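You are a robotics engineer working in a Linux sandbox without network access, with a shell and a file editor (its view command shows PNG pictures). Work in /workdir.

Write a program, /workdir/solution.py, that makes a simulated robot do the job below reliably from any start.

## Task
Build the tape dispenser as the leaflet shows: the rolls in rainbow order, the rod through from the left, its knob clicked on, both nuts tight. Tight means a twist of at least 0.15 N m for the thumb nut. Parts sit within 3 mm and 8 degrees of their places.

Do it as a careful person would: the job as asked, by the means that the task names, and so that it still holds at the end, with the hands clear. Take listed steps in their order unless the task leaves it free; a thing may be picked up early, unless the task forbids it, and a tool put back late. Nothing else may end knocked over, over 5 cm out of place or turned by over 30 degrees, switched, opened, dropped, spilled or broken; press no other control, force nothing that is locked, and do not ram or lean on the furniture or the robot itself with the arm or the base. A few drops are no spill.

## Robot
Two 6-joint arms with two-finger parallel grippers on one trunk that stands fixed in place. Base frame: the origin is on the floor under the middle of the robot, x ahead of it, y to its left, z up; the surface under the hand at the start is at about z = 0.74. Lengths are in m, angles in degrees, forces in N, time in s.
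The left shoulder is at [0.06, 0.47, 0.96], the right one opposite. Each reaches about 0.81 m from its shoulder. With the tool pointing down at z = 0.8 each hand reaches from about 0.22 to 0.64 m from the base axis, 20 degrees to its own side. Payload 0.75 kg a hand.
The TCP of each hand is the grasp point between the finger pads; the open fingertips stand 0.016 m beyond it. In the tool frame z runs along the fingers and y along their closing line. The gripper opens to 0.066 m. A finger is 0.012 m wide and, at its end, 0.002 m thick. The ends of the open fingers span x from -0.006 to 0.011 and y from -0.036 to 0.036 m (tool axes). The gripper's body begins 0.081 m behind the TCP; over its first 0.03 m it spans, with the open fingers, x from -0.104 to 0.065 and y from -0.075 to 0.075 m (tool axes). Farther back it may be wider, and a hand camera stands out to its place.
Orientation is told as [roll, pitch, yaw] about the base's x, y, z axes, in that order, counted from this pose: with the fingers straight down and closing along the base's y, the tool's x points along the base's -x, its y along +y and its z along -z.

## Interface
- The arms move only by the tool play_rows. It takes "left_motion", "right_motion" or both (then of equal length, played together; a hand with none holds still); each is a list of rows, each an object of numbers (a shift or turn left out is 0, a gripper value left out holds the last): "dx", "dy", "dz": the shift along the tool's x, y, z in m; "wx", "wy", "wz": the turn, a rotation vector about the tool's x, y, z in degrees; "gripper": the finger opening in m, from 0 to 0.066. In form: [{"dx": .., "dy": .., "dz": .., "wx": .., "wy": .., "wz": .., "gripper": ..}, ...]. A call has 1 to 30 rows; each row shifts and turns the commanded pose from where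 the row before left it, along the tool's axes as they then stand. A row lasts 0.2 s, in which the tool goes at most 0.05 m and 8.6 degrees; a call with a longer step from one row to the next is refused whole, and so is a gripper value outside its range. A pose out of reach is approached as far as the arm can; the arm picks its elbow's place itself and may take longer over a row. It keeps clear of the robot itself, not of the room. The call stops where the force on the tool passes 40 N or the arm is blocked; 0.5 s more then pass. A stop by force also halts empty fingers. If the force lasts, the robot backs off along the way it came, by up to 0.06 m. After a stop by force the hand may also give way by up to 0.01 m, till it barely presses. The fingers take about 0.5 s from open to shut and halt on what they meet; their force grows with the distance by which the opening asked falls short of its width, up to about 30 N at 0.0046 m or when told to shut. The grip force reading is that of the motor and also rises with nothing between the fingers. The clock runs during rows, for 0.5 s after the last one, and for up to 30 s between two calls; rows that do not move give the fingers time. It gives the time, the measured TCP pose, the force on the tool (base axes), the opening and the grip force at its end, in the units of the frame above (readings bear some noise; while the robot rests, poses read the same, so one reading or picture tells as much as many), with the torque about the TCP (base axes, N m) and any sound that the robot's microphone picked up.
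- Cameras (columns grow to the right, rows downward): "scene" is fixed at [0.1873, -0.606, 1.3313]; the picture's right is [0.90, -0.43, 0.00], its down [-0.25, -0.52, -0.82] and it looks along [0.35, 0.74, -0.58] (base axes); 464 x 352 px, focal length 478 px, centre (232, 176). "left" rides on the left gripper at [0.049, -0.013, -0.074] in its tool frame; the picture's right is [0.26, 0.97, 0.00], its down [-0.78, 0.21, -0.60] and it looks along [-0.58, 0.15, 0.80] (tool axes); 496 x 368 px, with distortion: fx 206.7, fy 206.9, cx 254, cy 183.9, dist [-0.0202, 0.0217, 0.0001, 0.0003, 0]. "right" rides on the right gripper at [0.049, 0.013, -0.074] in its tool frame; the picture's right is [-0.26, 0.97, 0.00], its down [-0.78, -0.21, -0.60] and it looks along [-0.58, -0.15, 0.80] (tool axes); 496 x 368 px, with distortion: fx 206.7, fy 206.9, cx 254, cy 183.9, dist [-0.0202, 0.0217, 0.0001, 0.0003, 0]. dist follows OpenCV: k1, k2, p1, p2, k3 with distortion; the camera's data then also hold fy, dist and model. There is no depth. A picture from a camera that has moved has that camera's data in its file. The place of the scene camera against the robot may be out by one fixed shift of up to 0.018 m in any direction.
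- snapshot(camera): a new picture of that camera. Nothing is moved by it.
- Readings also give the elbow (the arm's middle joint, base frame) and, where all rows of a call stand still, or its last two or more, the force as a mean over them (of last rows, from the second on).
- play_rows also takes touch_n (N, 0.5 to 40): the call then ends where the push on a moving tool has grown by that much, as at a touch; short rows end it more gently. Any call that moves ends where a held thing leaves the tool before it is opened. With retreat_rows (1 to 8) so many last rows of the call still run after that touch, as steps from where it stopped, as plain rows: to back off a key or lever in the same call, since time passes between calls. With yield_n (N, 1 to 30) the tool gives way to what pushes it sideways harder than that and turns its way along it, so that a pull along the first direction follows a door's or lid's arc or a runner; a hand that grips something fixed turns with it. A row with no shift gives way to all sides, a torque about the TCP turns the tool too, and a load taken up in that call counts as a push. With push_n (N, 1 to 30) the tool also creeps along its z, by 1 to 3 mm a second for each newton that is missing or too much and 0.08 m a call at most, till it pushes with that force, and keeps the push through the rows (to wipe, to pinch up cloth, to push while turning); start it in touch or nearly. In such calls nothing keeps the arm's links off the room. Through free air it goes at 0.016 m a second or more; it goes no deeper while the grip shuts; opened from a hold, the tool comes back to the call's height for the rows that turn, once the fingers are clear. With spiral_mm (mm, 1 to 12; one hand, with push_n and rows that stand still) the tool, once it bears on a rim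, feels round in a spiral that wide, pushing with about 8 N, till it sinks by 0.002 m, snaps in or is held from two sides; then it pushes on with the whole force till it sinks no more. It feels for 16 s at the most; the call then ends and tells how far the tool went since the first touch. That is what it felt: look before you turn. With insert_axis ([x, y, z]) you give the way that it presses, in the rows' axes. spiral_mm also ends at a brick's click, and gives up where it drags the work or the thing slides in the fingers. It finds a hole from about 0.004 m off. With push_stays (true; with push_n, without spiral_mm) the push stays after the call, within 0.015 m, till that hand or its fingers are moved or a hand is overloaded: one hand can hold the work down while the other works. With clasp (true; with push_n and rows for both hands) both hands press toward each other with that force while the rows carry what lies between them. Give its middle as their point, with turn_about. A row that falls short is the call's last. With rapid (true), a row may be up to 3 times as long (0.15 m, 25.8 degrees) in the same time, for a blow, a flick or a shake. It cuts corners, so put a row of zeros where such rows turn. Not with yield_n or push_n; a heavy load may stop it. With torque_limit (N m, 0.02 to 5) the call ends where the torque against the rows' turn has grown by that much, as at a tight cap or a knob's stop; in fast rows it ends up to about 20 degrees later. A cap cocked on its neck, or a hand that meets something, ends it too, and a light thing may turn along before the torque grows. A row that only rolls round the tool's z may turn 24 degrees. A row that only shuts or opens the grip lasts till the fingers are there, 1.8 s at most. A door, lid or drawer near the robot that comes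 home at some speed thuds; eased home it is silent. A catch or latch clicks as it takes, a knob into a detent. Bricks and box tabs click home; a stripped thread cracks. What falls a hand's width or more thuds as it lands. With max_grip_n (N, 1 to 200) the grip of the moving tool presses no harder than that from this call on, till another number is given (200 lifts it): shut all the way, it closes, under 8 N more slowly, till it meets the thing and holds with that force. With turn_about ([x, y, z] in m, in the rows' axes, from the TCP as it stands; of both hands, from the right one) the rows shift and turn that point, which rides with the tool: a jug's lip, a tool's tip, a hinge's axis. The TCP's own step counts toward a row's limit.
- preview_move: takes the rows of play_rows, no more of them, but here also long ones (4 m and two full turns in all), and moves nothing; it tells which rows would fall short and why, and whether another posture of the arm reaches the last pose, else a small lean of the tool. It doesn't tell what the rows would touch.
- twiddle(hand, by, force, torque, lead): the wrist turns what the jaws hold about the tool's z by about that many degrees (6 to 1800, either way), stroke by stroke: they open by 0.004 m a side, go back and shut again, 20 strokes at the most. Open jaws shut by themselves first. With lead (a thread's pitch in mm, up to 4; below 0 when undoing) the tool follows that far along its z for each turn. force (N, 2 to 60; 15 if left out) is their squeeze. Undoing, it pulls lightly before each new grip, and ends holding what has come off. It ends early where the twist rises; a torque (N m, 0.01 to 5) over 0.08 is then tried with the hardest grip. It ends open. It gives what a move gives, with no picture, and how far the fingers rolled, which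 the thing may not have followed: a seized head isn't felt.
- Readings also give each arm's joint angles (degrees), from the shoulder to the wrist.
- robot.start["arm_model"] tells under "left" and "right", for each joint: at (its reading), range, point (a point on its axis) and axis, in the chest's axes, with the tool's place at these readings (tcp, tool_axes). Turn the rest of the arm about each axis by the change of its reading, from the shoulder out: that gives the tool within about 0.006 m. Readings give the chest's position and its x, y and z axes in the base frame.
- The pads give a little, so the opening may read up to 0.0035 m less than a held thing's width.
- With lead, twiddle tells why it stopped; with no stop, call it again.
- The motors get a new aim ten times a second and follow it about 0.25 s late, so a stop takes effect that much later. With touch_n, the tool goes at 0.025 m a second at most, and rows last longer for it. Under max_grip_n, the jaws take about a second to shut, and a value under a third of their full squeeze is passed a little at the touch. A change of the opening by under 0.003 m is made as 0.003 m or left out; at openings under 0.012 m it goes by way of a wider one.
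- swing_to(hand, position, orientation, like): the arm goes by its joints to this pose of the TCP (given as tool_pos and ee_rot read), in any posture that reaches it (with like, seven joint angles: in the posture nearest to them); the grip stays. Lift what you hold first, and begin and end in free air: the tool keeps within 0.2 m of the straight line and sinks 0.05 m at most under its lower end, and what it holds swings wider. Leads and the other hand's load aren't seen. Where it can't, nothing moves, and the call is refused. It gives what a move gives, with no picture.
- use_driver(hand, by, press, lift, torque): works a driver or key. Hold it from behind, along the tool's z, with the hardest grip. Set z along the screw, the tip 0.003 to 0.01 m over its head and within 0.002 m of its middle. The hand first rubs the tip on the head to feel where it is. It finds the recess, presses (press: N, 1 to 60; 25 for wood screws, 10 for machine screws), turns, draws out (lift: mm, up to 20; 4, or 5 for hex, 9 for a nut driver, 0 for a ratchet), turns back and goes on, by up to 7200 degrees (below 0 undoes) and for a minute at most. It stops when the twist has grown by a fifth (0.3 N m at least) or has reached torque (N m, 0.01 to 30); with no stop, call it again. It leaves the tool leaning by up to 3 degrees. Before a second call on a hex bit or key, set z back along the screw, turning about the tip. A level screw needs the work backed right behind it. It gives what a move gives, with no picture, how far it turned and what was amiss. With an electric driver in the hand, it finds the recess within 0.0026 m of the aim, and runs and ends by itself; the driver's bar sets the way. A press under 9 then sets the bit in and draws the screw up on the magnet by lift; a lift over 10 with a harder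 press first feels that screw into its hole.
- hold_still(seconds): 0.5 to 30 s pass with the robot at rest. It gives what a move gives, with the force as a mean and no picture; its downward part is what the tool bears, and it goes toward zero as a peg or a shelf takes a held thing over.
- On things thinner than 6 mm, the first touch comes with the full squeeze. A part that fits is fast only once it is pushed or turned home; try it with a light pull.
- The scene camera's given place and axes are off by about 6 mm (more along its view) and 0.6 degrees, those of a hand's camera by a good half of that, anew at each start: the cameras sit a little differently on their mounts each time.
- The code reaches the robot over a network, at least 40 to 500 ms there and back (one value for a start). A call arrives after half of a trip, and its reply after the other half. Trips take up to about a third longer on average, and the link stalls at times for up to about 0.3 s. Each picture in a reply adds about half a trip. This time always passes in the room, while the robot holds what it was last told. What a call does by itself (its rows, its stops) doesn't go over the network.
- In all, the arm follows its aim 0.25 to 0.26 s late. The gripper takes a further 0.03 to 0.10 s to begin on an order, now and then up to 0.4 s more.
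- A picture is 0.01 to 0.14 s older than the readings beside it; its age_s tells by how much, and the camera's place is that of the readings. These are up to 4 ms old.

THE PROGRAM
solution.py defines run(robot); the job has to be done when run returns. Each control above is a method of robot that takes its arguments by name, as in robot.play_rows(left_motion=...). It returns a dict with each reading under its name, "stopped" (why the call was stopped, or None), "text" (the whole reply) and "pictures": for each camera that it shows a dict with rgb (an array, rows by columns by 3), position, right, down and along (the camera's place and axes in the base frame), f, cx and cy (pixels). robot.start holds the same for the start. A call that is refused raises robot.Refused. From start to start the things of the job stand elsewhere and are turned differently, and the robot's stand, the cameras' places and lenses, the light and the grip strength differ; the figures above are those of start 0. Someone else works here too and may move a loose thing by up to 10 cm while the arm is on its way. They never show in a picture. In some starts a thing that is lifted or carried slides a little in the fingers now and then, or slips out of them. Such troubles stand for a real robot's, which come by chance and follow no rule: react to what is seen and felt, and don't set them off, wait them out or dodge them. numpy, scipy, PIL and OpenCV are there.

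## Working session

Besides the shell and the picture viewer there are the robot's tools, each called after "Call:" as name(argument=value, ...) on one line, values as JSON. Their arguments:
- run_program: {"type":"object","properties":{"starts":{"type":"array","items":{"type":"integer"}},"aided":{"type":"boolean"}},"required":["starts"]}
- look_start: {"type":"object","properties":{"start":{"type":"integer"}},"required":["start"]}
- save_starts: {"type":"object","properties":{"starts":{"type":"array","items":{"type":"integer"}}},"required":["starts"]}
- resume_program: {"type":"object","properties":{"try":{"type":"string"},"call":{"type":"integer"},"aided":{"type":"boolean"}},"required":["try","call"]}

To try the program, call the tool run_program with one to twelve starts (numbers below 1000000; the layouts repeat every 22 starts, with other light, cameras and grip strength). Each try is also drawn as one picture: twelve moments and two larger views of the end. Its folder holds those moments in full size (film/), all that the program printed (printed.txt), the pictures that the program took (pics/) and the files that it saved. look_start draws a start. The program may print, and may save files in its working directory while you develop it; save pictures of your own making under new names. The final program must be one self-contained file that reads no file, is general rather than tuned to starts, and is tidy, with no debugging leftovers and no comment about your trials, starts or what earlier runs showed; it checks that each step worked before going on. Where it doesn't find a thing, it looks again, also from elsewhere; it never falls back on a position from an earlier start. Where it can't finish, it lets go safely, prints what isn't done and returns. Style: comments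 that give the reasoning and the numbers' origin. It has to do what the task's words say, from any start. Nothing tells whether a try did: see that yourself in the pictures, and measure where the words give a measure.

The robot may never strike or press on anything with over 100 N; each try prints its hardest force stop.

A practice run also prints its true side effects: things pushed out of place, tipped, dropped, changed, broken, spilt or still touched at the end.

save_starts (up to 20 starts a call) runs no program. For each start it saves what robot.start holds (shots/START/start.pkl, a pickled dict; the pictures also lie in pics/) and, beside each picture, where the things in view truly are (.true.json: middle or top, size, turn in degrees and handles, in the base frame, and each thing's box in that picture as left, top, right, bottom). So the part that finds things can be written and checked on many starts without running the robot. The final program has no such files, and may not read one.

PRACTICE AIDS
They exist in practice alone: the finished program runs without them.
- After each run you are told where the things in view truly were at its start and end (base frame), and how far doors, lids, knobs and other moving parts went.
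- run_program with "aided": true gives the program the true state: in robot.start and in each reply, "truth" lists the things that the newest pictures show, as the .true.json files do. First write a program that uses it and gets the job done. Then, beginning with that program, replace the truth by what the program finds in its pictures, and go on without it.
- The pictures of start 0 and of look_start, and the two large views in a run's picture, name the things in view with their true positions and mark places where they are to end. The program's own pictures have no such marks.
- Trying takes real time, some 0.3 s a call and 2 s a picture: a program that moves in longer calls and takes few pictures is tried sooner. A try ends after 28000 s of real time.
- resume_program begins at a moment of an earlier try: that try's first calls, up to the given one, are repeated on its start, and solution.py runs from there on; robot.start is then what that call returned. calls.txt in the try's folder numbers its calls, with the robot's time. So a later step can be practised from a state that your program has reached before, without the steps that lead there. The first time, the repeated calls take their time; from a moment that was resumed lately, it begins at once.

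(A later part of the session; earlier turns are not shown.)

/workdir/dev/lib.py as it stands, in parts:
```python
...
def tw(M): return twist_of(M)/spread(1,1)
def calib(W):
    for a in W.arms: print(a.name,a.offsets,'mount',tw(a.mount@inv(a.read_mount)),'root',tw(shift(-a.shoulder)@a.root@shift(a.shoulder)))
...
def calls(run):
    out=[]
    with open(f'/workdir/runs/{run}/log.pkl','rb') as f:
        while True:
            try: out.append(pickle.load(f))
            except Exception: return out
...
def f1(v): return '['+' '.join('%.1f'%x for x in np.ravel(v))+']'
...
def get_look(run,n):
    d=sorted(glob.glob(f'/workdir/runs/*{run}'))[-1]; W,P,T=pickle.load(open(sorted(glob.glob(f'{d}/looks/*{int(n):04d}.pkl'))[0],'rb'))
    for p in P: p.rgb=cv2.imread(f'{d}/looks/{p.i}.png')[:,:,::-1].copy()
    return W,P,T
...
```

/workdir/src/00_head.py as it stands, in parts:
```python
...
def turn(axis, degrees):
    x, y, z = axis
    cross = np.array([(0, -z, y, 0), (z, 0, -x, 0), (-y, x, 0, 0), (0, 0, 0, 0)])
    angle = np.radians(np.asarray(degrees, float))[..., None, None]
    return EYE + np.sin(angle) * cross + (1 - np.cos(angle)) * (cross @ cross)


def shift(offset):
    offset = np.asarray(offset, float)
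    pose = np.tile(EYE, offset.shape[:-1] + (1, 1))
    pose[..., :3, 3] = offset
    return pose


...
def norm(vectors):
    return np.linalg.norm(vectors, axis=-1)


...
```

View /workdir/tmp/a.png

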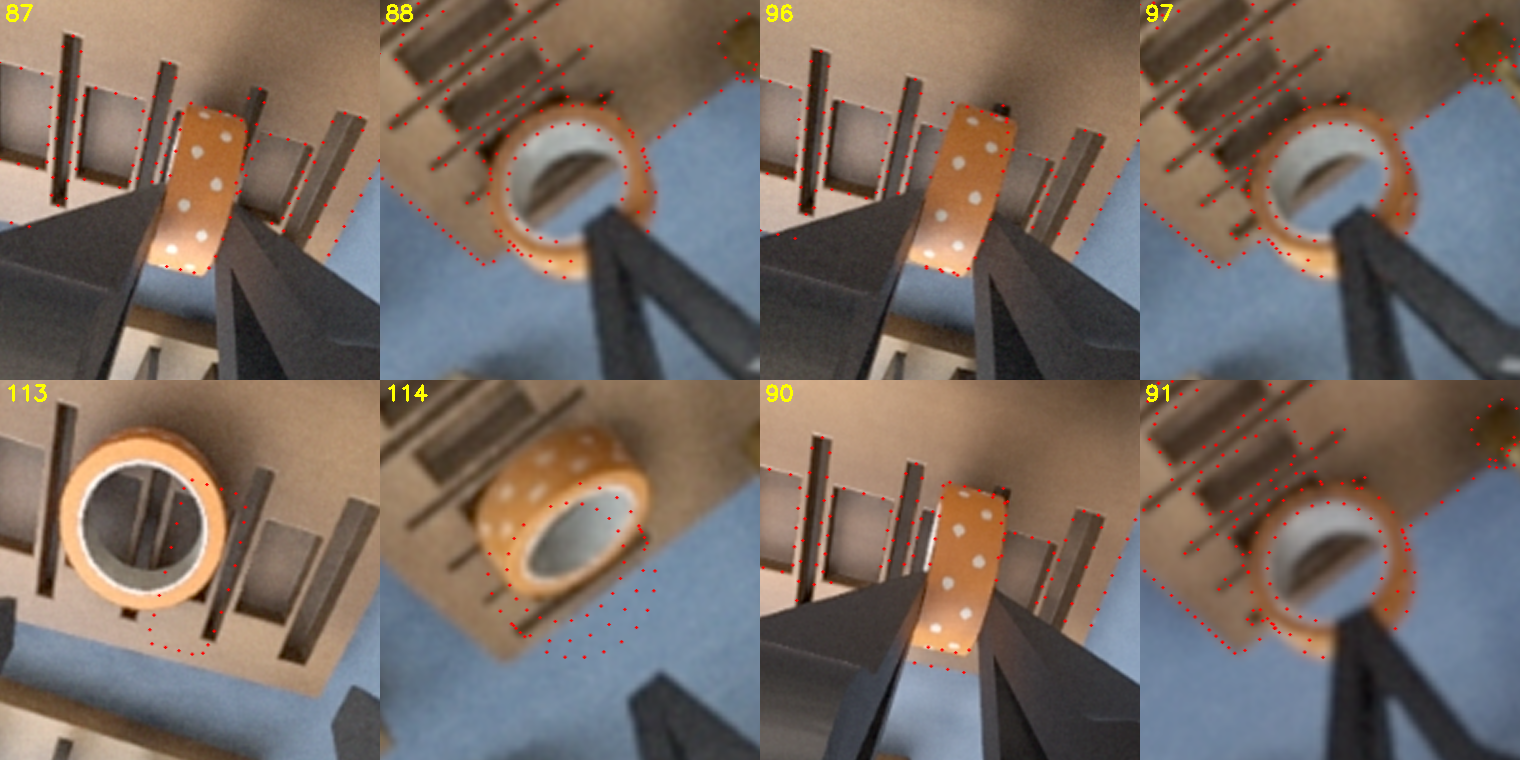

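```bash
cd /workdir && cat >> dev/lib.py <<'E'
def truly(L,n,name,near=None):
    """true centres (mm, base frame), yaw and tilt of the things of this name at call n"""
    T=L[n]['r'].get('truth',[]); b=next(t for k in range(n,-1,-1) for t in L[k]['r'].get('truth',[]) if t['name']=='dispenser base')
    B=shift(np.r_[b['centre'][:2],TABLE])@turn(Z,b['yaw'])
    out=[np.r_[(inv(B)@shift(t['centre']))[:3,3]/MM,(t['yaw']-b['yaw']+90)%180-90,t['tilt']] for t in T if name in t['name']]
    return min(out,key=lambda x:norm(x[:3]-near),default=np.zeros(5)) if near else out
E
python3 - <<'E'
import sys; sys.path.insert(0,'dev')
from lib import *
for run,ns in(('018_start0',(88,89,90,91,92,93,94,97,101,102,104,105,108,109)),('018_start19',(91,95,96,100,101,103,104,111,112,114,115))):
  L=calls(run)
  print(' '.join('%d%s'%(n,f1(truly(L,n,'tape roll',(-39,24,40))-(-39,24,40,0,0))) for n in ns))
W,P,T=get_look('018_start0',88); print(tw(inv(T[0].pose)@T[1].pose)); calib(W)
W,P,T=get_look('018_start0',237); calib(W)
E
./p 19 116 216 | grep -v feed | cut -c1-100; grep -h -A1 'feed 0' runs/018_start{2,7,9,11,12,13}/out.txt | grep -c gone
```

```text
88[0.7 0.0 -1.0 0.0 3.0] 89[-0.3 -0.0 -2.0 1.0 3.0] 90[0.6 1.0 -4.0 0.0 7.0] 91[-2.3 -0.1 -1.0 0.0 6.0] 92[-1.4 0.9 -4.0 -1.0 9.0] 93[-2.1 -4.1 0.0 -1.0 10.0] 94[-2.1 -4.1 -4.0 -2.0 13.0] 97[-5.0 -6.3 0.0 -1.0 13.0] 101[-1.3 -1.1 0.0 -1.0 11.0] 102[-1.3 -1.1 -4.0 -1.0 15.0] 104[-1.3 -1.1 -1.0 -2.0 15.0] 105[-2.3 -1.1 -5.0 -2.0 18.0] 108[-1.3 -1.1 0.0 -2.0 18.0] 109[-1.3 -1.1 -5.0 -2.0 20.0]
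91[-2.1 -3.1 -2.0 1.0 10.0] 95[-1.3 -0.1 -3.0 1.0 9.0] 96[-0.3 -0.0 -4.0 1.0 12.0] 100[-2.3 -1.1 -2.0 1.0 13.0] 101[-2.3 -1.1 -4.0 0.0 16.0] 103[-3.1 -3.2 -1.0 0.0 15.0] 104[-4.1 -3.2 -4.0 0.0 17.0] 111[-2.4 1.9 -3.0 1.0 17.0] 112[-2.4 0.9 -5.0 0.0 17.0] 114[-2.1 -4.1 -2.0 1.0 15.0] 115[-3.0 -5.2 -4.0 0.0 17.0]
[-38.23  23.52  39.18  -0.19   0.23  -0.87]
left [-0.08 -0.11 -0.16  0.90 -0.95 -0.28] mount [ 1.78  0.11 -0.73  0.17 -0.21 -0.04] root [ 0.73  0.71 -0.61  0.01  0.17  0.02]
right [ 0.16  0.47 -0.23 -1.24 -0.13  0.51] mount [ 1.25  1.17 -2.08 -0.16 -0.00  0.00] root [-0.89 -0.39  0.27 -0.02 -0.29  0.04]
left [-0.07 -0.07 -0.17  0.90 -0.95 -0.28] mount [ 1.68  0.07 -0.85  0.16 -0.20 -0.07] root [ 0.90  0.85 -0.46  0.00  0.16  0.02]
right [ 0.15  0.44 -0.25 -1.23 -0.12  0.47] mount [ 1.36  1.18 -2.35 -0.15  0.01  0.00] root [-0.74 -0.31  0.31 -0.04 -0.21  0.04]
#121 gone [2.0 -2.0 -5.0] [1.9 -0.6 19.1]
#124 see lr base 0.92/538 d0.1,0.0 | orange 0.83/71 d1.3,0.2
#127 gone [2.3 0.8 -4.5] [4.8 -4.3 17.6]
#130 gone [0.8 -0.1 -4.7] [2.6 -2.0 16.3]
#133 gone [0.2 -0.5 -4.7] [0.7 -1.2 15.9]
#136 see lr base 0.91/535 d0.2,0.0 | orange 0.86/72 d2.5,1.1
#141 gone [-0.5 3.2 -3.7] [1.4 1.9 16.7]
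#144 gone [1.4 1.7 -4.7] [0.4 0.2 15.7]
#150 gone [-0.8 -3.6 -5.5] [-0.7 1.5 14.9]
Looking again: the orange roll does not go home
#150 == STATE trouble t=277 cpu=30 mem=229
#196 == STATE survey t=366 cpu=39 mem=239
#201 LOW orange roll 0.40/73 [0.0 -1.7 -0.3 -1.1 -0.1 0.1]
#201 see lr base 0.93/666 d0.1,0.0 | orange 0.40/73 d1.7,0.2 | orange 9.00/0 d4.7,8.0
#206 see lr base 0.92/587 d0.2,0.0 | orange 0.83/76 d1.2,0.6
#211 gone [-0.0 -0.8 -8.0] [-2.1 3.8 9.7]
#216 see lr base 0.91/645 d0.1,0.0 | orange 0.88/84 d0.5,0.3
#216 rests orange roll [-0.3 0.1 -0.4 -0.0 0.2 0.2]
#216 fetch green roll left 0.1 lean 10 to base [13.0 24.0 31.0]
96
```

```bash
cd /workdir && ls && wc -l src/*.py
```

```text
dev
ed.py
m
o
p
pics
runs
shots
solution.py
src
start0
t
tmp
truth.py
v
zoom.py
   116 src/00_head.py
   232 src/10_shapes.py
   112 src/15_kinds.py
   100 src/20_arm.py
   353 src/30_vision.py
   269 src/40_plan.py
   281 src/45_find.py
   105 src/47_station.py
   141 src/50_motion.py
   194 src/55_handle.py
   337 src/60_job.py
  2240 total
```

```bash
cd /workdir && cat src/60_job.py
```

```text
# ---------------------------------------------------------------------------- the job

ROUNDS = 24
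NUT = 24 * MM
STROKE = np.linspace(-160, 130, 16)  # of the last joint, with some way left for the final twist
ORDER = ["roll", "divider", "end plate", "rod", "knob", "bar", "nut"]  # as in the leaflet


class Job(Worker):
    """The steps of the leaflet."""

    def __init__(self, robot):
        super().__init__(robot)
        self.base = self.world.kit[0]
        self.station = None
        self.errand = None  # the part last taken, and where it was to go
        self.fast = set()  # the knob once it has clicked, and each nut once it is tight

    def place_base(self):
        """Slide the base to where both hands can work on it, held by the web between two pockets."""
        grasps = GRASPS["base"]
        for _ in range(6):
            way = Station(self.planner).best_way(self.station)
            self.station = way[-1]
            if Seat(None, self.station).has(self.base, 16, 8):
                return
            # A grip is good for as far along the way as its arm can follow.
            options = []
            for arm, grasp in itertools.product(self.arms, grasps.poses):
                tools = way[::3] @ grasp
                costs = self.planner.price(arm, tools, grasps.widths[0] + PLAY, lean_cost(tools), but=[self.base])
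                costs[1:] += UNABLE * (np.abs(np.diff(arm.joints_for(tools), axis=0)).max(1) > 60)
                count = np.cumprod(costs < 12).sum()
                if count > 3:
                    options.append((costs[:count].max() - count, arm, grasp, way[:3 * count]))
            if not options:
                raise Trouble("no hand can slide the base")
            _, arm, grasp, leg = min(options, key=lambda option: option[0])
            trace("slide", arm.name, len(leg), len(way))
            self.park(self.planner.other(arm))
            self.take(arm, self.base, self.base.pose @ grasp, grasps.widths[0])
            self.go(arm, np.vstack([arm.joints, arm.joints_for(leg @ inv(self.base.local))]), 50)
            self.line_up(self.base, leg[-1], EYE, spread(4, 3))
            level = shift(np.r_[self.base.pose[:2, 3], TABLE]) @ turn(Z, np.degrees(np.arctan2(*self.base.pose[1::-1, 0])))
            self.release(self.base, Seat(None, level), [arm])
        raise Trouble("the base does not get to its place")

    def lay(self, thing, seat):
        """Put a thing down on the table."""
        up = inv(seat.pose) @ mm(z=50) @ seat.pose
        eyes = self.present(thing, seat, up, [(0, 0, 0), up[:3, 3] / MM])
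        self.move(thing, mm(z=8) @ seat.pose)
        self.line_up(thing, mm(z=8) @ seat.pose, EYE, spread(1.5, 2))
        self.move(thing, seat.pose, 15)
        self.release(thing, seat, eyes)

    def seat_roll(self, roll, seat):
        """A roll sinks 5 mm into its pocket, which is 2 mm wider than it."""
        eyes = self.present(roll, seat, mm(z=48), [(0, 0, -15), (0, 0, 20), (0, 0, 48)])
        point, limits = mm(z=-18), spread((0.6, 1.5, 2), (20, 2, 1.5))
        self.line_up(roll, seat.pose @ mm(z=48), point, 3 * limits)
        if self.feed(roll, seat, mm(z=9), -9 * Z, point, limits, eyes):
            self.release(roll, seat, eyes)

    @staticmethod
    def low_side(thing, seat, axis, tilt):
        """Which end (+1 or -1 along an axis) of a tilted part is to go in first.

        If the arm reaches that far, it is the end away from the shoulder, as the arm drifts that way when it meets something.
        """
        arm, sides = thing.parent, np.array([1, -1])
        costs = posture_cost(arm.joints_for(seat.pose @ turn(np.cross(Z, axis), sides * tilt) @ inv(thing.local)))
        return sides[np.argmin(costs - 1.5 * sides * (seat.pose[:3, :3] @ axis @ unit(seat.pose[:3, 3] - arm.shoulder)))]

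    def seat_plate(self, plate, seat):
        """A slot is 11 mm deep and has 0.8 mm of play both ways, so one corner goes in first and then finds the slot's end."""
        side = self.low_side(plate, seat, Y, 7)
        corner = mm(0, 25 * side, PLATE_FOOT)

        def dipped(depth, inset=4, tilt=7):
            return mm(0, -inset * side, 11 - depth) @ corner @ turn(X, -side * tilt) @ inv(corner)

        eyes = self.present(plate, seat, dipped(-52), [(0, -22, -15), (0, 22, -15), (0, -15, 40), (0, 15, 40)])
        limits = spread((0.4, 1.5, 1.2), (2, 1.5, 0.7))
        self.move(plate, seat.pose @ dipped(-40))
        self.line_up(plate, seat.pose @ dipped(-40), corner, 3 * limits)
        for _ in range(4):
            if not self.feed(plate, seat, dipped(-2.5), -7.5 * Z, corner, limits, eyes):
                return
            self.move(plate, seat.pose @ [dipped(3, -1), dipped(4, -1, 1), dipped(6.5, -0.5, 0)], 15)
            trace("   plate", f1(tw(inv(seat.pose) @ plate.pose)))
            self.look(eyes, seat.carrier, plate)
            trace("   plate", f1(tw(inv(seat.pose) @ plate.pose)))
            if (inv(seat.pose) @ plate.pose @ mm(0, -25 * side, PLATE_FOOT))[2, 3] < (PLATE_FOOT + 9) * MM:
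                return self.release(plate, seat, eyes)

    def seat_rod(self, rod, seat):
        """The holes leave the rod 0.9 mm all round. It is aimed a little low, or it would lift the plates."""
        eyes = self.present(rod, seat, mm(RUN_UP["rod"]), [(-84, 0, 0), (-105, 0, 0), (-150, 0, 0)])
        tip, limits = mm(ROD_TIP), spread((2, 0.6, 0.6), (20, 0.5, 0.5))
        for slot in SLOTS:
            face = slot - (4.5 if slot in SLOTS[::6] else 2) - seat.local[0, 3] / MM
            if not self.feed(rod, seat, mm(face - 3 - ROD_TIP, 0, -0.3), 13 * X, tip, limits, eyes, yields=True):
                return
        self.move(rod, seat.pose @ mm(0.5, 0, -0.5), 12)
        self.release(rod, seat, eyes)

    def seat_knob(self, knob, seat):
        """The rod's tip stands 12 mm out of the last plate. The other hand holds its head against the push."""
        arm, rod = knob.parent, self.world.all("rod")[0]
        backer = self.planner.other(arm)
        self.present(knob, seat, mm(RUN_UP["knob"]), [(-3, 0, 0), (32, 0, 0)])
        rival = arm.solids(arm.joints_for(seat.pose @ inv(knob.local)), arm.width)
        costs, tools = self.planner.handling(backer, rod, rod.pose, PLAY, GRASPS["rod"].costs == 0, rival)
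        if costs.min() >= UNABLE:
            raise Trouble("no hand can hold the rod against the knob")
        self.take(backer, rod, tools[costs.argmin()], GRASPS["rod"].widths[costs.argmin()])
        try:
            trace("   knob in", self.feed(knob, seat, mm(15, 0, -0.6), -9 * X, mm(-10), spread((2, 0.6, 0.6), (20, 1, 1)), [arm], tries=4))
            self.squeeze(knob, rod)
            if knob in self.fast:
                self.release(knob, seat, [arm])
        finally:
            self.release(rod, Seat(self.base, SEATS["rod", "base"][0]), [backer])

    def squeeze(self, knob, rod):
        """Press the knob and the rod together, harder step by step, till it clicks."""
        axis = self.base.pose[:3, 0]
        pushes = {knob.parent: -axis, rod.parent: axis}
        homes = {arm: arm.pose for arm in pushes}
        trims = {arm: 0 * Z for arm in pushes}
        for newtons in range(3, 37, 3):
            drifts = {arm: (arm.pose @ TIPS - homes[arm] @ TIPS)[:3, 3] for arm in pushes}
            closed = np.mean([drifts[arm] @ push for arm, push in pushes.items()])
            for arm, drift in drifts.items():
                trims[arm] -= 0.7 * (drift - drift @ axis * axis)
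            reply = self.press({arm: newtons * push for arm, push in pushes.items()},
                               {arm: shift(trims[arm] + closed * push) @ homes[arm] for arm, push in pushes.items()})
            trace("   squeeze", newtons, f1(tw(inv(rod.pose) @ knob.pose)[:3]), *(f1(self.base.pose[:3, :3].T @ v) for arm in pushes for v in (arm.force, (arm.pose - homes[arm])[:3, 3] / MM)))
            if "click" in reply["text"]:
                self.fast.add(knob)
            if knob in self.fast or reply["stopped"]:
                break
        self.press({arm: 0 * Z for arm in pushes})

    def seat_bar(self, bar, seat):
        """The holes leave the studs 0.7 mm all round, so they are found one after the other, with the bar tilted."""
        side = self.low_side(bar, seat, X, 4.5)
        first, second = mm(side * np.flip(STUDS), 0, -6)

        def dipped(depth):  # the second hole stands 11 mm higher
            return mm(z=STUD_TOP - COLLAR_TOP - depth) @ first @ turn(Y, 4.5 * side) @ inv(first)

        eyes = self.present(bar, seat, dipped(-14), [(x, 0, 20) for x in STUDS])
        limits = spread((0.45, 0.45, 1.2), (2, 0.6, 0.4))
        if (self.feed(bar, seat, dipped(-2.5), -8.5 * Z, first, limits, eyes, yields=True)
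                and self.feed(bar, seat, dipped(8.5), -8.5 * Z, second, limits, eyes, yields=True)):
            self.move(bar, seat.pose @ mm(z=(12, 1)), 15)
            self.release(bar, seat, eyes)

    def seat_nut(self, nut, seat):
        """A nut meets its stud 14 mm above its seat, and slides on till the thread takes, 6 mm above it."""
        eyes = self.present(nut, seat, mm(z=28), [(0, 0, 0), (0, 0, 6), (0, 0, 28)])
        if self.feed(nut, seat, mm(z=16.5), -9.5 * Z, mm(z=-7.5), spread((0.4, 0.4, 1.2), (1, 1, 30)), eyes):
            self.release(nut, Seat(self.base, seat.local @ mm(z=6)), eyes)

    def put(self, thing, seat):
        """Each way of fitting lets go only if it has worked."""
        fit = {"roll": self.seat_roll, "divider": self.seat_plate, "end plate": self.seat_plate, "rod": self.seat_rod,
               "knob": self.seat_knob, "bar": self.seat_bar, "nut": self.seat_nut}[thing.kind] if seat.carrier else self.lay
        fit(thing, seat)
        if thing.parent in self.arms:
            raise Trouble(f"the {thing.name} does not go home")

    def tighten(self, nut, seat):
        """Run a nut down with strokes of the last joint, whose axis is brought onto the stud's."""
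        def tools(arm):
            height = (inv(seat.pose) @ nut.pose)[2, 3] / MM
            joints = np.tile(arm.joints_for(seat.pose @ mm(z=height + FINGERTIP) @ TOOL_DOWN), (len(STROKE), 1))
            joints[:, 5] = arm.side * STROKE
            return arm.pose_at(joints)

        arm = min(self.arms, key=lambda arm: self.planner.price(arm, tools(arm), NUT + PLAY, but=[nut]).sum())
        self.park(self.planner.other(arm))
        self.travel(arm, above(tools(arm)[0]))
        self.look([arm], self.base, nut)
        self.descend(arm, nut, tools(arm)[0], NUT)
        for _ in range(16):
            self.settle(arm, tools(arm)[0], mm(z=FINGERTIP), spread((0.8, 0.8, 1.2), (0.8, 0.8, 10)))
            if norm((arm.pose @ TIPS - tools(arm)[0] @ TIPS)[:3, 3]) > 2.2 * MM:  # the jaws' edges would flip it away
                self.glide(arm, mm(z=(8, 0)) @ tools(arm)[0], 30)
                continue
            self.grip(arm, 0, max_grip_n=200)
            if arm.width < NUT - 4 * MM:
                break
            trace("   stroke", f1(tw(inv(seat.pose) @ nut.pose)[:3]), "hand", f1(tw(inv(tools(arm)[0]) @ arm.pose)), "%.1f" % (arm.width / MM))
            self.press({arm: -5 * Z})
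            reply = self.twist(arm, STROKE[-1] - STROKE[0], 8, torque_limit=0.2)
            if reply["stopped"]:
                self.press({arm: -12 * Z})
                if self.twist(arm, min(30, HIGHEST[5] - arm.side * arm.joints[5]), 1.5, torque_limit=0.35)["stopped"]:
                    self.fast.add(nut)
            self.press({arm: 0 * Z})
            if nut in self.fast:
                break
            self.grip(arm, NUT + PLAY)
            self.twist(arm, STROKE[0] - arm.side * arm.joints[5], 8)
            self.look([arm], self.base, nut)
        self.let_go(arm, arm.width + 6 * MM)
        self.look([arm], self.base, nut)
        trace("   nut", f1(tw(inv(seat.pose) @ nut.pose)[:3]))
        if nut not in self.fast or not seat.has(nut, 2.8, 15):
            self.fast.discard(nut)
            raise Trouble("a nut is not tight yet")

    def twist(self, arm, degrees, step, **options):
        """Roll the hand clockwise, by a step a row."""
        rolls = np.linspace(0, degrees, int(abs(degrees) / step) + 2)[1:]
        reply = self.play({arm: arm.inverse(arm.command) + np.outer(rolls, arm.side * np.eye(6)[5])}, **options)
        trace("      twist %.0f" % degrees, "q6 %.0f" % arm.joints[5], reply[arm.name + "_wrist_torque"], f1(arm.force))
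        return reply

    def open_seats(self, kind):
        """The seats on the base that still lack their part of this kind, and the parts that are not in place."""
        seats, things = [], self.world.all(kind)
        for number, local in enumerate(SEATS[kind, "base"]):
            seat = Seat(self.base, local)
            there = [thing for thing in things if thing.parent is self.base and (seat.has(thing, 9, 15) if kind == "nut" else seat.has(thing)) and thing.number in (None, number)]
            if there:
                things.remove(there[0])
            else:
                seats.append(seat)
        return seats, things

    def fetch(self, kind, seats, things):
        """Bring one part to its seat, or at least to where it can be taken better."""
        if not things:
            raise Trouble(f"a {kind} is nowhere to be seen")
        things = [thing for thing in things if self.base.shape.hulls[0].distance(
            (inv(self.base.pose) @ thing.pose)[:3, 3] * (1, 1, 0)) < 10 * MM] or things  # what lies on the base is in the way
        if kind == "roll":
            # A roll whose pocket holds another one has to wait for that to go.
            free = [roll for roll in things if not any(
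                Seat(self.base, SEATS[kind, "base"][roll.number]).has(other, 15, 181) for other in things if other is not roll)]
            thing = min(free or things, key=lambda roll: min(take[0].min() for take in self.planner.takes(roll).values()))
            seat = Seat(self.base, SEATS[kind, "base"][thing.number])
        else:
            thing, seat = self.planner.pairing(things, seats)
        for _ in range(4):
            cost, arm, tool, width, place = self.planner.transfer(thing, seat)
            trace("fetch", thing.name, arm.name, "%.1f" % cost, "lean %.0f" % tilt_of(tool), "to", place.carrier and place.carrier.name, f1(place.local[:3, 3] / MM))
            if cost >= UNABLE:
                raise Trouble(f"no hand can bring the {thing.name} to its place")
            self.errand = thing, place
            self.take(arm, thing, tool, width)
            self.glide(arm, mm(z=15) @ above(arm.pose), 40)
            self.put(thing, place)
            if place is seat:
                return

    def step(self):
        """Do the first thing that is not done. False if there is none."""
        for seat, nut in itertools.product(SEATS["nut", "base"], self.world.all("nut")):
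            if nut not in self.fast and Seat(self.base, seat).has(nut, 9, 15):
                self.tighten(nut, Seat(self.base, seat))
                return True
        for kind in ORDER:
            seats, things = self.open_seats(kind)
            if seats:
                self.fetch(kind, seats, things)
                return True
        return False

    def withdraw(self, arm):
        """Take a hand out of the work, with the part that it holds, by the way it came."""
        thing = self.world.load(arm)
        if thing is self.base:
            self.world.forget(thing)
            self.let_go(arm, arm.width + 6 * MM)
        if thing and thing.kind in RUN_UP:
            offset = (inv(self.base.pose @ SEATS[thing.kind, "base"][0]) @ thing.pose)[:3, 3] / MM
            if norm(offset[1:]) < 12 and -0.2 < offset[0] / RUN_UP[thing.kind] < 1:
                self.move(thing, thing.pose @ mm(RUN_UP[thing.kind] - offset[0]), 20)
        if arm.pose[2, 3] < TABLE + 0.085:
            self.glide(arm, above(arm.pose), 40)

    def unload(self, thing, attempt):
        """Get rid of a part that is still held after some trouble: in its place, else where it can be taken anew."""
        if attempt < 3:
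            cost, place, _ = self.planner.setting(thing, [self.errand[1]] if attempt < 2 else self.planner.stopovers(thing))
            if cost < UNABLE:
                return self.put(thing, place)
            return self.unload(thing, attempt + 1)
        self.shed(thing)

    def shed(self, thing):
        """Lower a part onto the bare mat as it hangs in the hand, without needing to see it."""
        arm, hanging = thing.parent, thing.pose.copy()
        hanging[:3, 3] = 0
        hanging[2, 3] = -carry(hanging, thing.shape.inset(0))[:, 2].min()
        for margin in (0.04, 0.02, 0.005):
            tools = self.planner.free_spots(thing, hanging, np.arange(0, 360, 45), margin) @ inv(thing.local)
            costs = self.planner.price(arm, tools, WIDE, 20 * norm(tools[:, :2, 3] - (0.4, 0)))
            if costs.min(initial=UNABLE) < UNABLE:
                self.travel(arm, mm(z=50) @ tools[costs.argmin()])
                self.glide(arm, tools[costs.argmin()], 20)
                self.world.forget(thing)
                return self.let_go(arm, WIDE)
        raise Trouble(f"there is no room to put the {thing.name} down")

    def build(self):
        """Work through the leaflet. After any trouble, and at the end, everything is looked over anew."""
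        attempt = 0
        for _ in range(ROUNDS):
            try:
                for arm in self.arms:
                    self.withdraw(arm)
                self.survey()
                trace_state(self, "survey")
                if self.base not in self.world.things:
                    raise Trouble("the base is nowhere to be seen")
                for thing in filter(None, map(self.world.load, self.arms)):
                    attempt += 1
                    self.unload(thing, attempt)
                attempt = 0
                if not any(thing.parent is self.base for thing in self.world.things):
                    self.place_base()
                if not self.step():
                    return
                while self.step():
                    trace_state(self, "")
                    pass
            except (Trouble, self.robot.Refused) as trouble:
                print("Looking again:", trouble)
                trace_state(self, "trouble")
                if self.errand:
                    self.errand[0].mishaps += 1
```

```bash
cd /workdir && cat src/55_handle.py
```

```text
# ---------------------------------------------------------------------------- looking, taking and putting

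PARK = np.array([5.0, -25, 120, 0, 80, 0])
# Where the left hand looks from, 0.18 m up; the right one mirrors it. Each is x, y, the lean away
# from the shoulder, the lean sideways and the roll. The varied wrist postures tell the joints' errors apart.
SURVEY = [(0.55, 0.1, 20, 0, -135), (0.4, 0.1, 40, 0, -135), (0.3, 0.1, -15, 0, -45), (0.3, 0.3, 20, -25, -45),
          (0.4, 0.3, -15, -25, 0), (0.5, 0.3, -15, 25, 90), (0.5, 0.4, 0, 0, 90), (0.55, 0.0, 40, 0, 135),
          (0.55, 0.2, 20, 25, 135), (0.4, 0.2, 40, 25, 135)]


def above(tool):
    """A tool pose raised till the fingertips clear everything of the kit."""
    return mm(z=max(35, 78 - ((tool @ TIPS)[2, 3] - TABLE) / MM)) @ tool


class Worker(Rig):
    """What is done alike for all parts."""

    def __init__(self, robot):
        super().__init__(robot)
        self.planner = Planner(self.world)
        self.surveys = 0

    def travel(self, arm, goal, ask=True):
        """Go round everything to a tool pose; the other arm is asked to make way if it is free."""
        rival = self.planner.other(arm)
        for attempt in range(8):
            path = self.planner.route(arm, goal)
            crowded = self.planner.room(arm, arm.joints_for(goal[None]), arm.width, self.world.things,
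                                        rival.solids(rival.joints, rival.width)) < 1
            if (path is None or crowded) and ask and not self.world.load(rival):
                self.park(rival, ask=False)
                path = self.planner.route(arm, goal)
            if path is None:
                raise Trouble(f"the {arm.name} hand finds no clear way")
            if not self.go(arm, path, 50 if attempt else 100 if self.world.load(arm) else 150, free=True)["stopped"]:
                if not arm.in_step:
                    self.swing(arm, path[-1])
                return
            if arm.joints[2] > 48:  # only a stretched arm mistakes its friction for a collision
                break
        raise Trouble(f"the {arm.name} arm is stopped on its way")

    def park(self, arm, ask=True):
        if np.abs(arm.joints - PARK).max() > 4:
            self.travel(arm, arm.pose_at(PARK), ask)

    def survey(self):
        """Look over the whole table with both hands, each time from a little elsewhere, and take stock."""
        left, pictures = self.arms[0], []
        for arm in self.arms:
            if not self.surveys:
                self.swing(arm, PARK)
            self.park(arm)
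        for arm in self.arms:
            load = self.world.load(arm)
            if load and load.kind in LONG:
                continue
            if not load:
                self.grip(arm, WIDE)
            for x, y, lean, side, roll in SURVEY:
                bearing = np.degrees(np.arctan2(y - left.shoulder[1], x - left.shoulder[0]))
                tool = (shift((x, y - 0.015 * (self.surveys % 3), TABLE + 0.18)) @ turn(Z, bearing) @ turn(Y, -lean)
                        @ turn(X, side) @ TOOL_DOWN @ turn(Z, roll * (1 - 0.3 * (self.surveys % 2))))
                self.go(arm, np.linspace(arm.joints, left.inverse(tool), 60), 170, free=True)
                pictures.append(self.snapshot(arm))
            self.go(arm, np.linspace(arm.joints, PARK, 60), 170, free=True)
        if not self.world.things:
            self.world.tie(pictures)
        Search(self.world, pictures).take_stock()
        self.surveys += 1

    def look(self, arms, *things):
        """Measure where some things are, with the cameras as they stand."""
        things, pictures = [thing for thing in things if thing], [self.snapshot(arm) for arm in arms]
        for thing in things:
            if Search(self.world, pictures).track(thing) is False:
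                raise Trouble(f"the {thing.name} is not seen where it was expected")
        trace_look(self, pictures, things)

    def watch(self, arm, targets, tools=()):
        """Bring the other hand to where it sees the target points, clear of this one here and in the given poses.

        Returns the hands whose cameras can be used.
        """
        observer = self.planner.other(arm)
        if self.world.load(observer):
            return [arm]
        rival = [solid for joints in (arm.joints, *map(arm.joints_for, tools)) for solid in arm.solids(joints, arm.width)]
        own = unit(targets.mean(0) - (arm.pose @ arm.mount)[:3, 3])
        for view in self.planner.viewpoints(observer, targets, rival, unlike=[own])[:5]:
            path = self.planner.route(observer, view)
            if path is not None and not self.go(observer, path, 150, free=True)["stopped"]:
                return self.arms
        self.park(observer, ask=False)
        return [arm]

    def take(self, arm, thing, tool, width):
        """Close a hand on a thing, with a look from just above it first."""
        grasp = inv(thing.pose) @ tool
        self.travel(arm, above(tool))
        for _ in range(3):
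            self.look([arm], thing.parent, thing)
            tools, planned = combine(thing.pose, SYMMETRY[thing.kind], grasp), tool
            tool = tools[angle_between(tools, tool).argmin()]
            if norm(tool[:3, 3] - planned[:3, 3]) < 6 * MM:
                break
            self.glide(arm, above(tool), 60)
        self.descend(arm, thing, tool, width)
        self.close(arm, thing, tool, width)

    def descend(self, arm, thing, tool, width):
        """Bring the jaws round a thing; they are lined up just before they pass its top."""
        top = carry(thing.pose, thing.shape.hulls[0].corners)[:, 2].max()
        gate = mm(z=np.clip((top - (tool @ TIPS)[2, 3]) / MM + 8, 8, 20)) @ tool
        self.glide(arm, gate, 60, width=width + PLAY)
        self.settle(arm, gate, TIPS, spread((2, 1.5, 3), 2))
        self.glide(arm, tool, 30)
        self.settle(arm, tool, TIPS, spread((1.2, 0.8, 1.2), 1.2))

    def close(self, arm, thing, tool, width):
        # The jaws draw the thing to their middle and square it up; along them it stays as it lay.
        miss = twist_of(inv(arm.pose @ TIPS) @ tool @ TIPS)
        self.grip(arm, 0, max_grip_n=12 if thing.kind == "roll" and width > 30 * MM else 200)  # more makes a roll oval
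        trace("   grip", thing.name, f1(miss / spread(1, 1)), "width %.1f of %.0f" % (arm.width / MM, width / MM))
        if not max(width - 5 * MM, EMPTY) < arm.width < width + 3 * MM:
            self.let_go(arm, width + PLAY)
            raise Trouble(f"the jaws did not close on the {thing.name} as they should")
        local = TIPS @ screw(miss * (1, 0, 1, 0, 1, 0)) @ inv(tool @ TIPS) @ thing.pose
        self.world.set(thing, arm.pose @ local, ANYHOW / 50, arm)

    def let_go(self, arm, width):
        """Open just enough to be free, rise, and only then open wide."""
        self.grip(arm, width)
        self.glide(arm, above(arm.pose), 50)
        self.grip(arm, WIDE)

    def release(self, thing, seat, eyes):
        """Let go of a thing in its seat, and see where it has come to rest."""
        arm = thing.parent
        self.world.set(thing, seat.pose, ANYHOW / 50, seat.carrier)
        self.let_go(arm, arm.width + 6 * MM)
        neighbours = [other for other in self.world.all("roll") if 0 < norm(other.pose[:3, 3] - thing.pose[:3, 3]) < 30 * MM]
        self.look(eyes, seat.carrier, thing, *neighbours)
        trace("   rests", thing.name, f1(tw(inv(seat.pose) @ thing.pose)))

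    def present(self, thing, seat, offset, spots):
        """Carry a thing to an offset from its seat, and see both there from two sides. Returns the hands that see."""
        arm = thing.parent
        cost, _, turned = self.planner.setting(thing, [seat])
        if cost >= UNABLE:
            raise Trouble(f"the {thing.name} cannot be put in place as it is held")
        self.world.set(thing, thing.pose @ turned, ANYHOW / 50, arm)
        self.travel(arm, seat.pose @ offset @ inv(thing.local))
        eyes = self.watch(arm, carry(seat.pose, np.array(spots) * MM), blend(arm.pose, seat.pose @ inv(thing.local), (0.5, 1)))
        self.look(eyes, seat.carrier, thing)
        return eyes

    def move(self, thing, stops, speed=40.0):
        self.glide(thing.parent, stops @ inv(thing.local), speed)

    def line_up(self, thing, pose, point, limits):
        self.settle(thing.parent, pose @ inv(thing.local), thing.local @ point, limits)

    def feed(self, thing, seat, before, way, point, limits, eyes, yields=False, tries=12):
        """Bring a point of a held thing from a pose before an opening a way (mm) into it; both count from the seat.

        A move scatters by about as much as the parts have play, and the forces are lost in the arm's
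        friction. So it tries gently, tells from the way gone whether it is in, and else backs off and
        tries again. yields says that the carrier or the grip may give instead, which only a look shows.
        """
        ahead, aim = unit(way), EYE

        def gone():
            return (inv(seat.pose) @ thing.pose @ point - before @ point)[:3, 3] / MM

        for attempt in range(tries):
            # A short run-up has the joints' friction acting the way it will in the push.
            self.move(thing, seat.pose @ shift(np.outer((-5 * MM, 0)[attempt == 0:], ahead)) @ aim @ before)
            if attempt % 3 == 0:
                self.look(eyes, seat.carrier, thing)
            if norm(gone()) > 9:
                break
            self.line_up(thing, seat.pose @ aim @ before, point, limits)
            trace("   feed", attempt, "aim", f1(aim[:3, 3] / MM), "start", f1(gone()))
            self.move(thing, shift(seat.pose[:3, :3] @ (way - gone() @ ahead * ahead) * MM) @ thing.pose, 12)
            if yields:
                self.look(eyes, seat.carrier, thing)
            trace("      gone", f1(gone()), f1(thing.parent.force))
            if (way - gone()) @ ahead < 3.3:
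                return True
            # The pictures may be out by as much as the play, too, so later tries spread round the aim.
            aim = shift(np.cross(ahead, np.cross(self.world.random.normal(size=3) * limits[:3], ahead)) * min(attempt / 3, 1.5))
        return False
```

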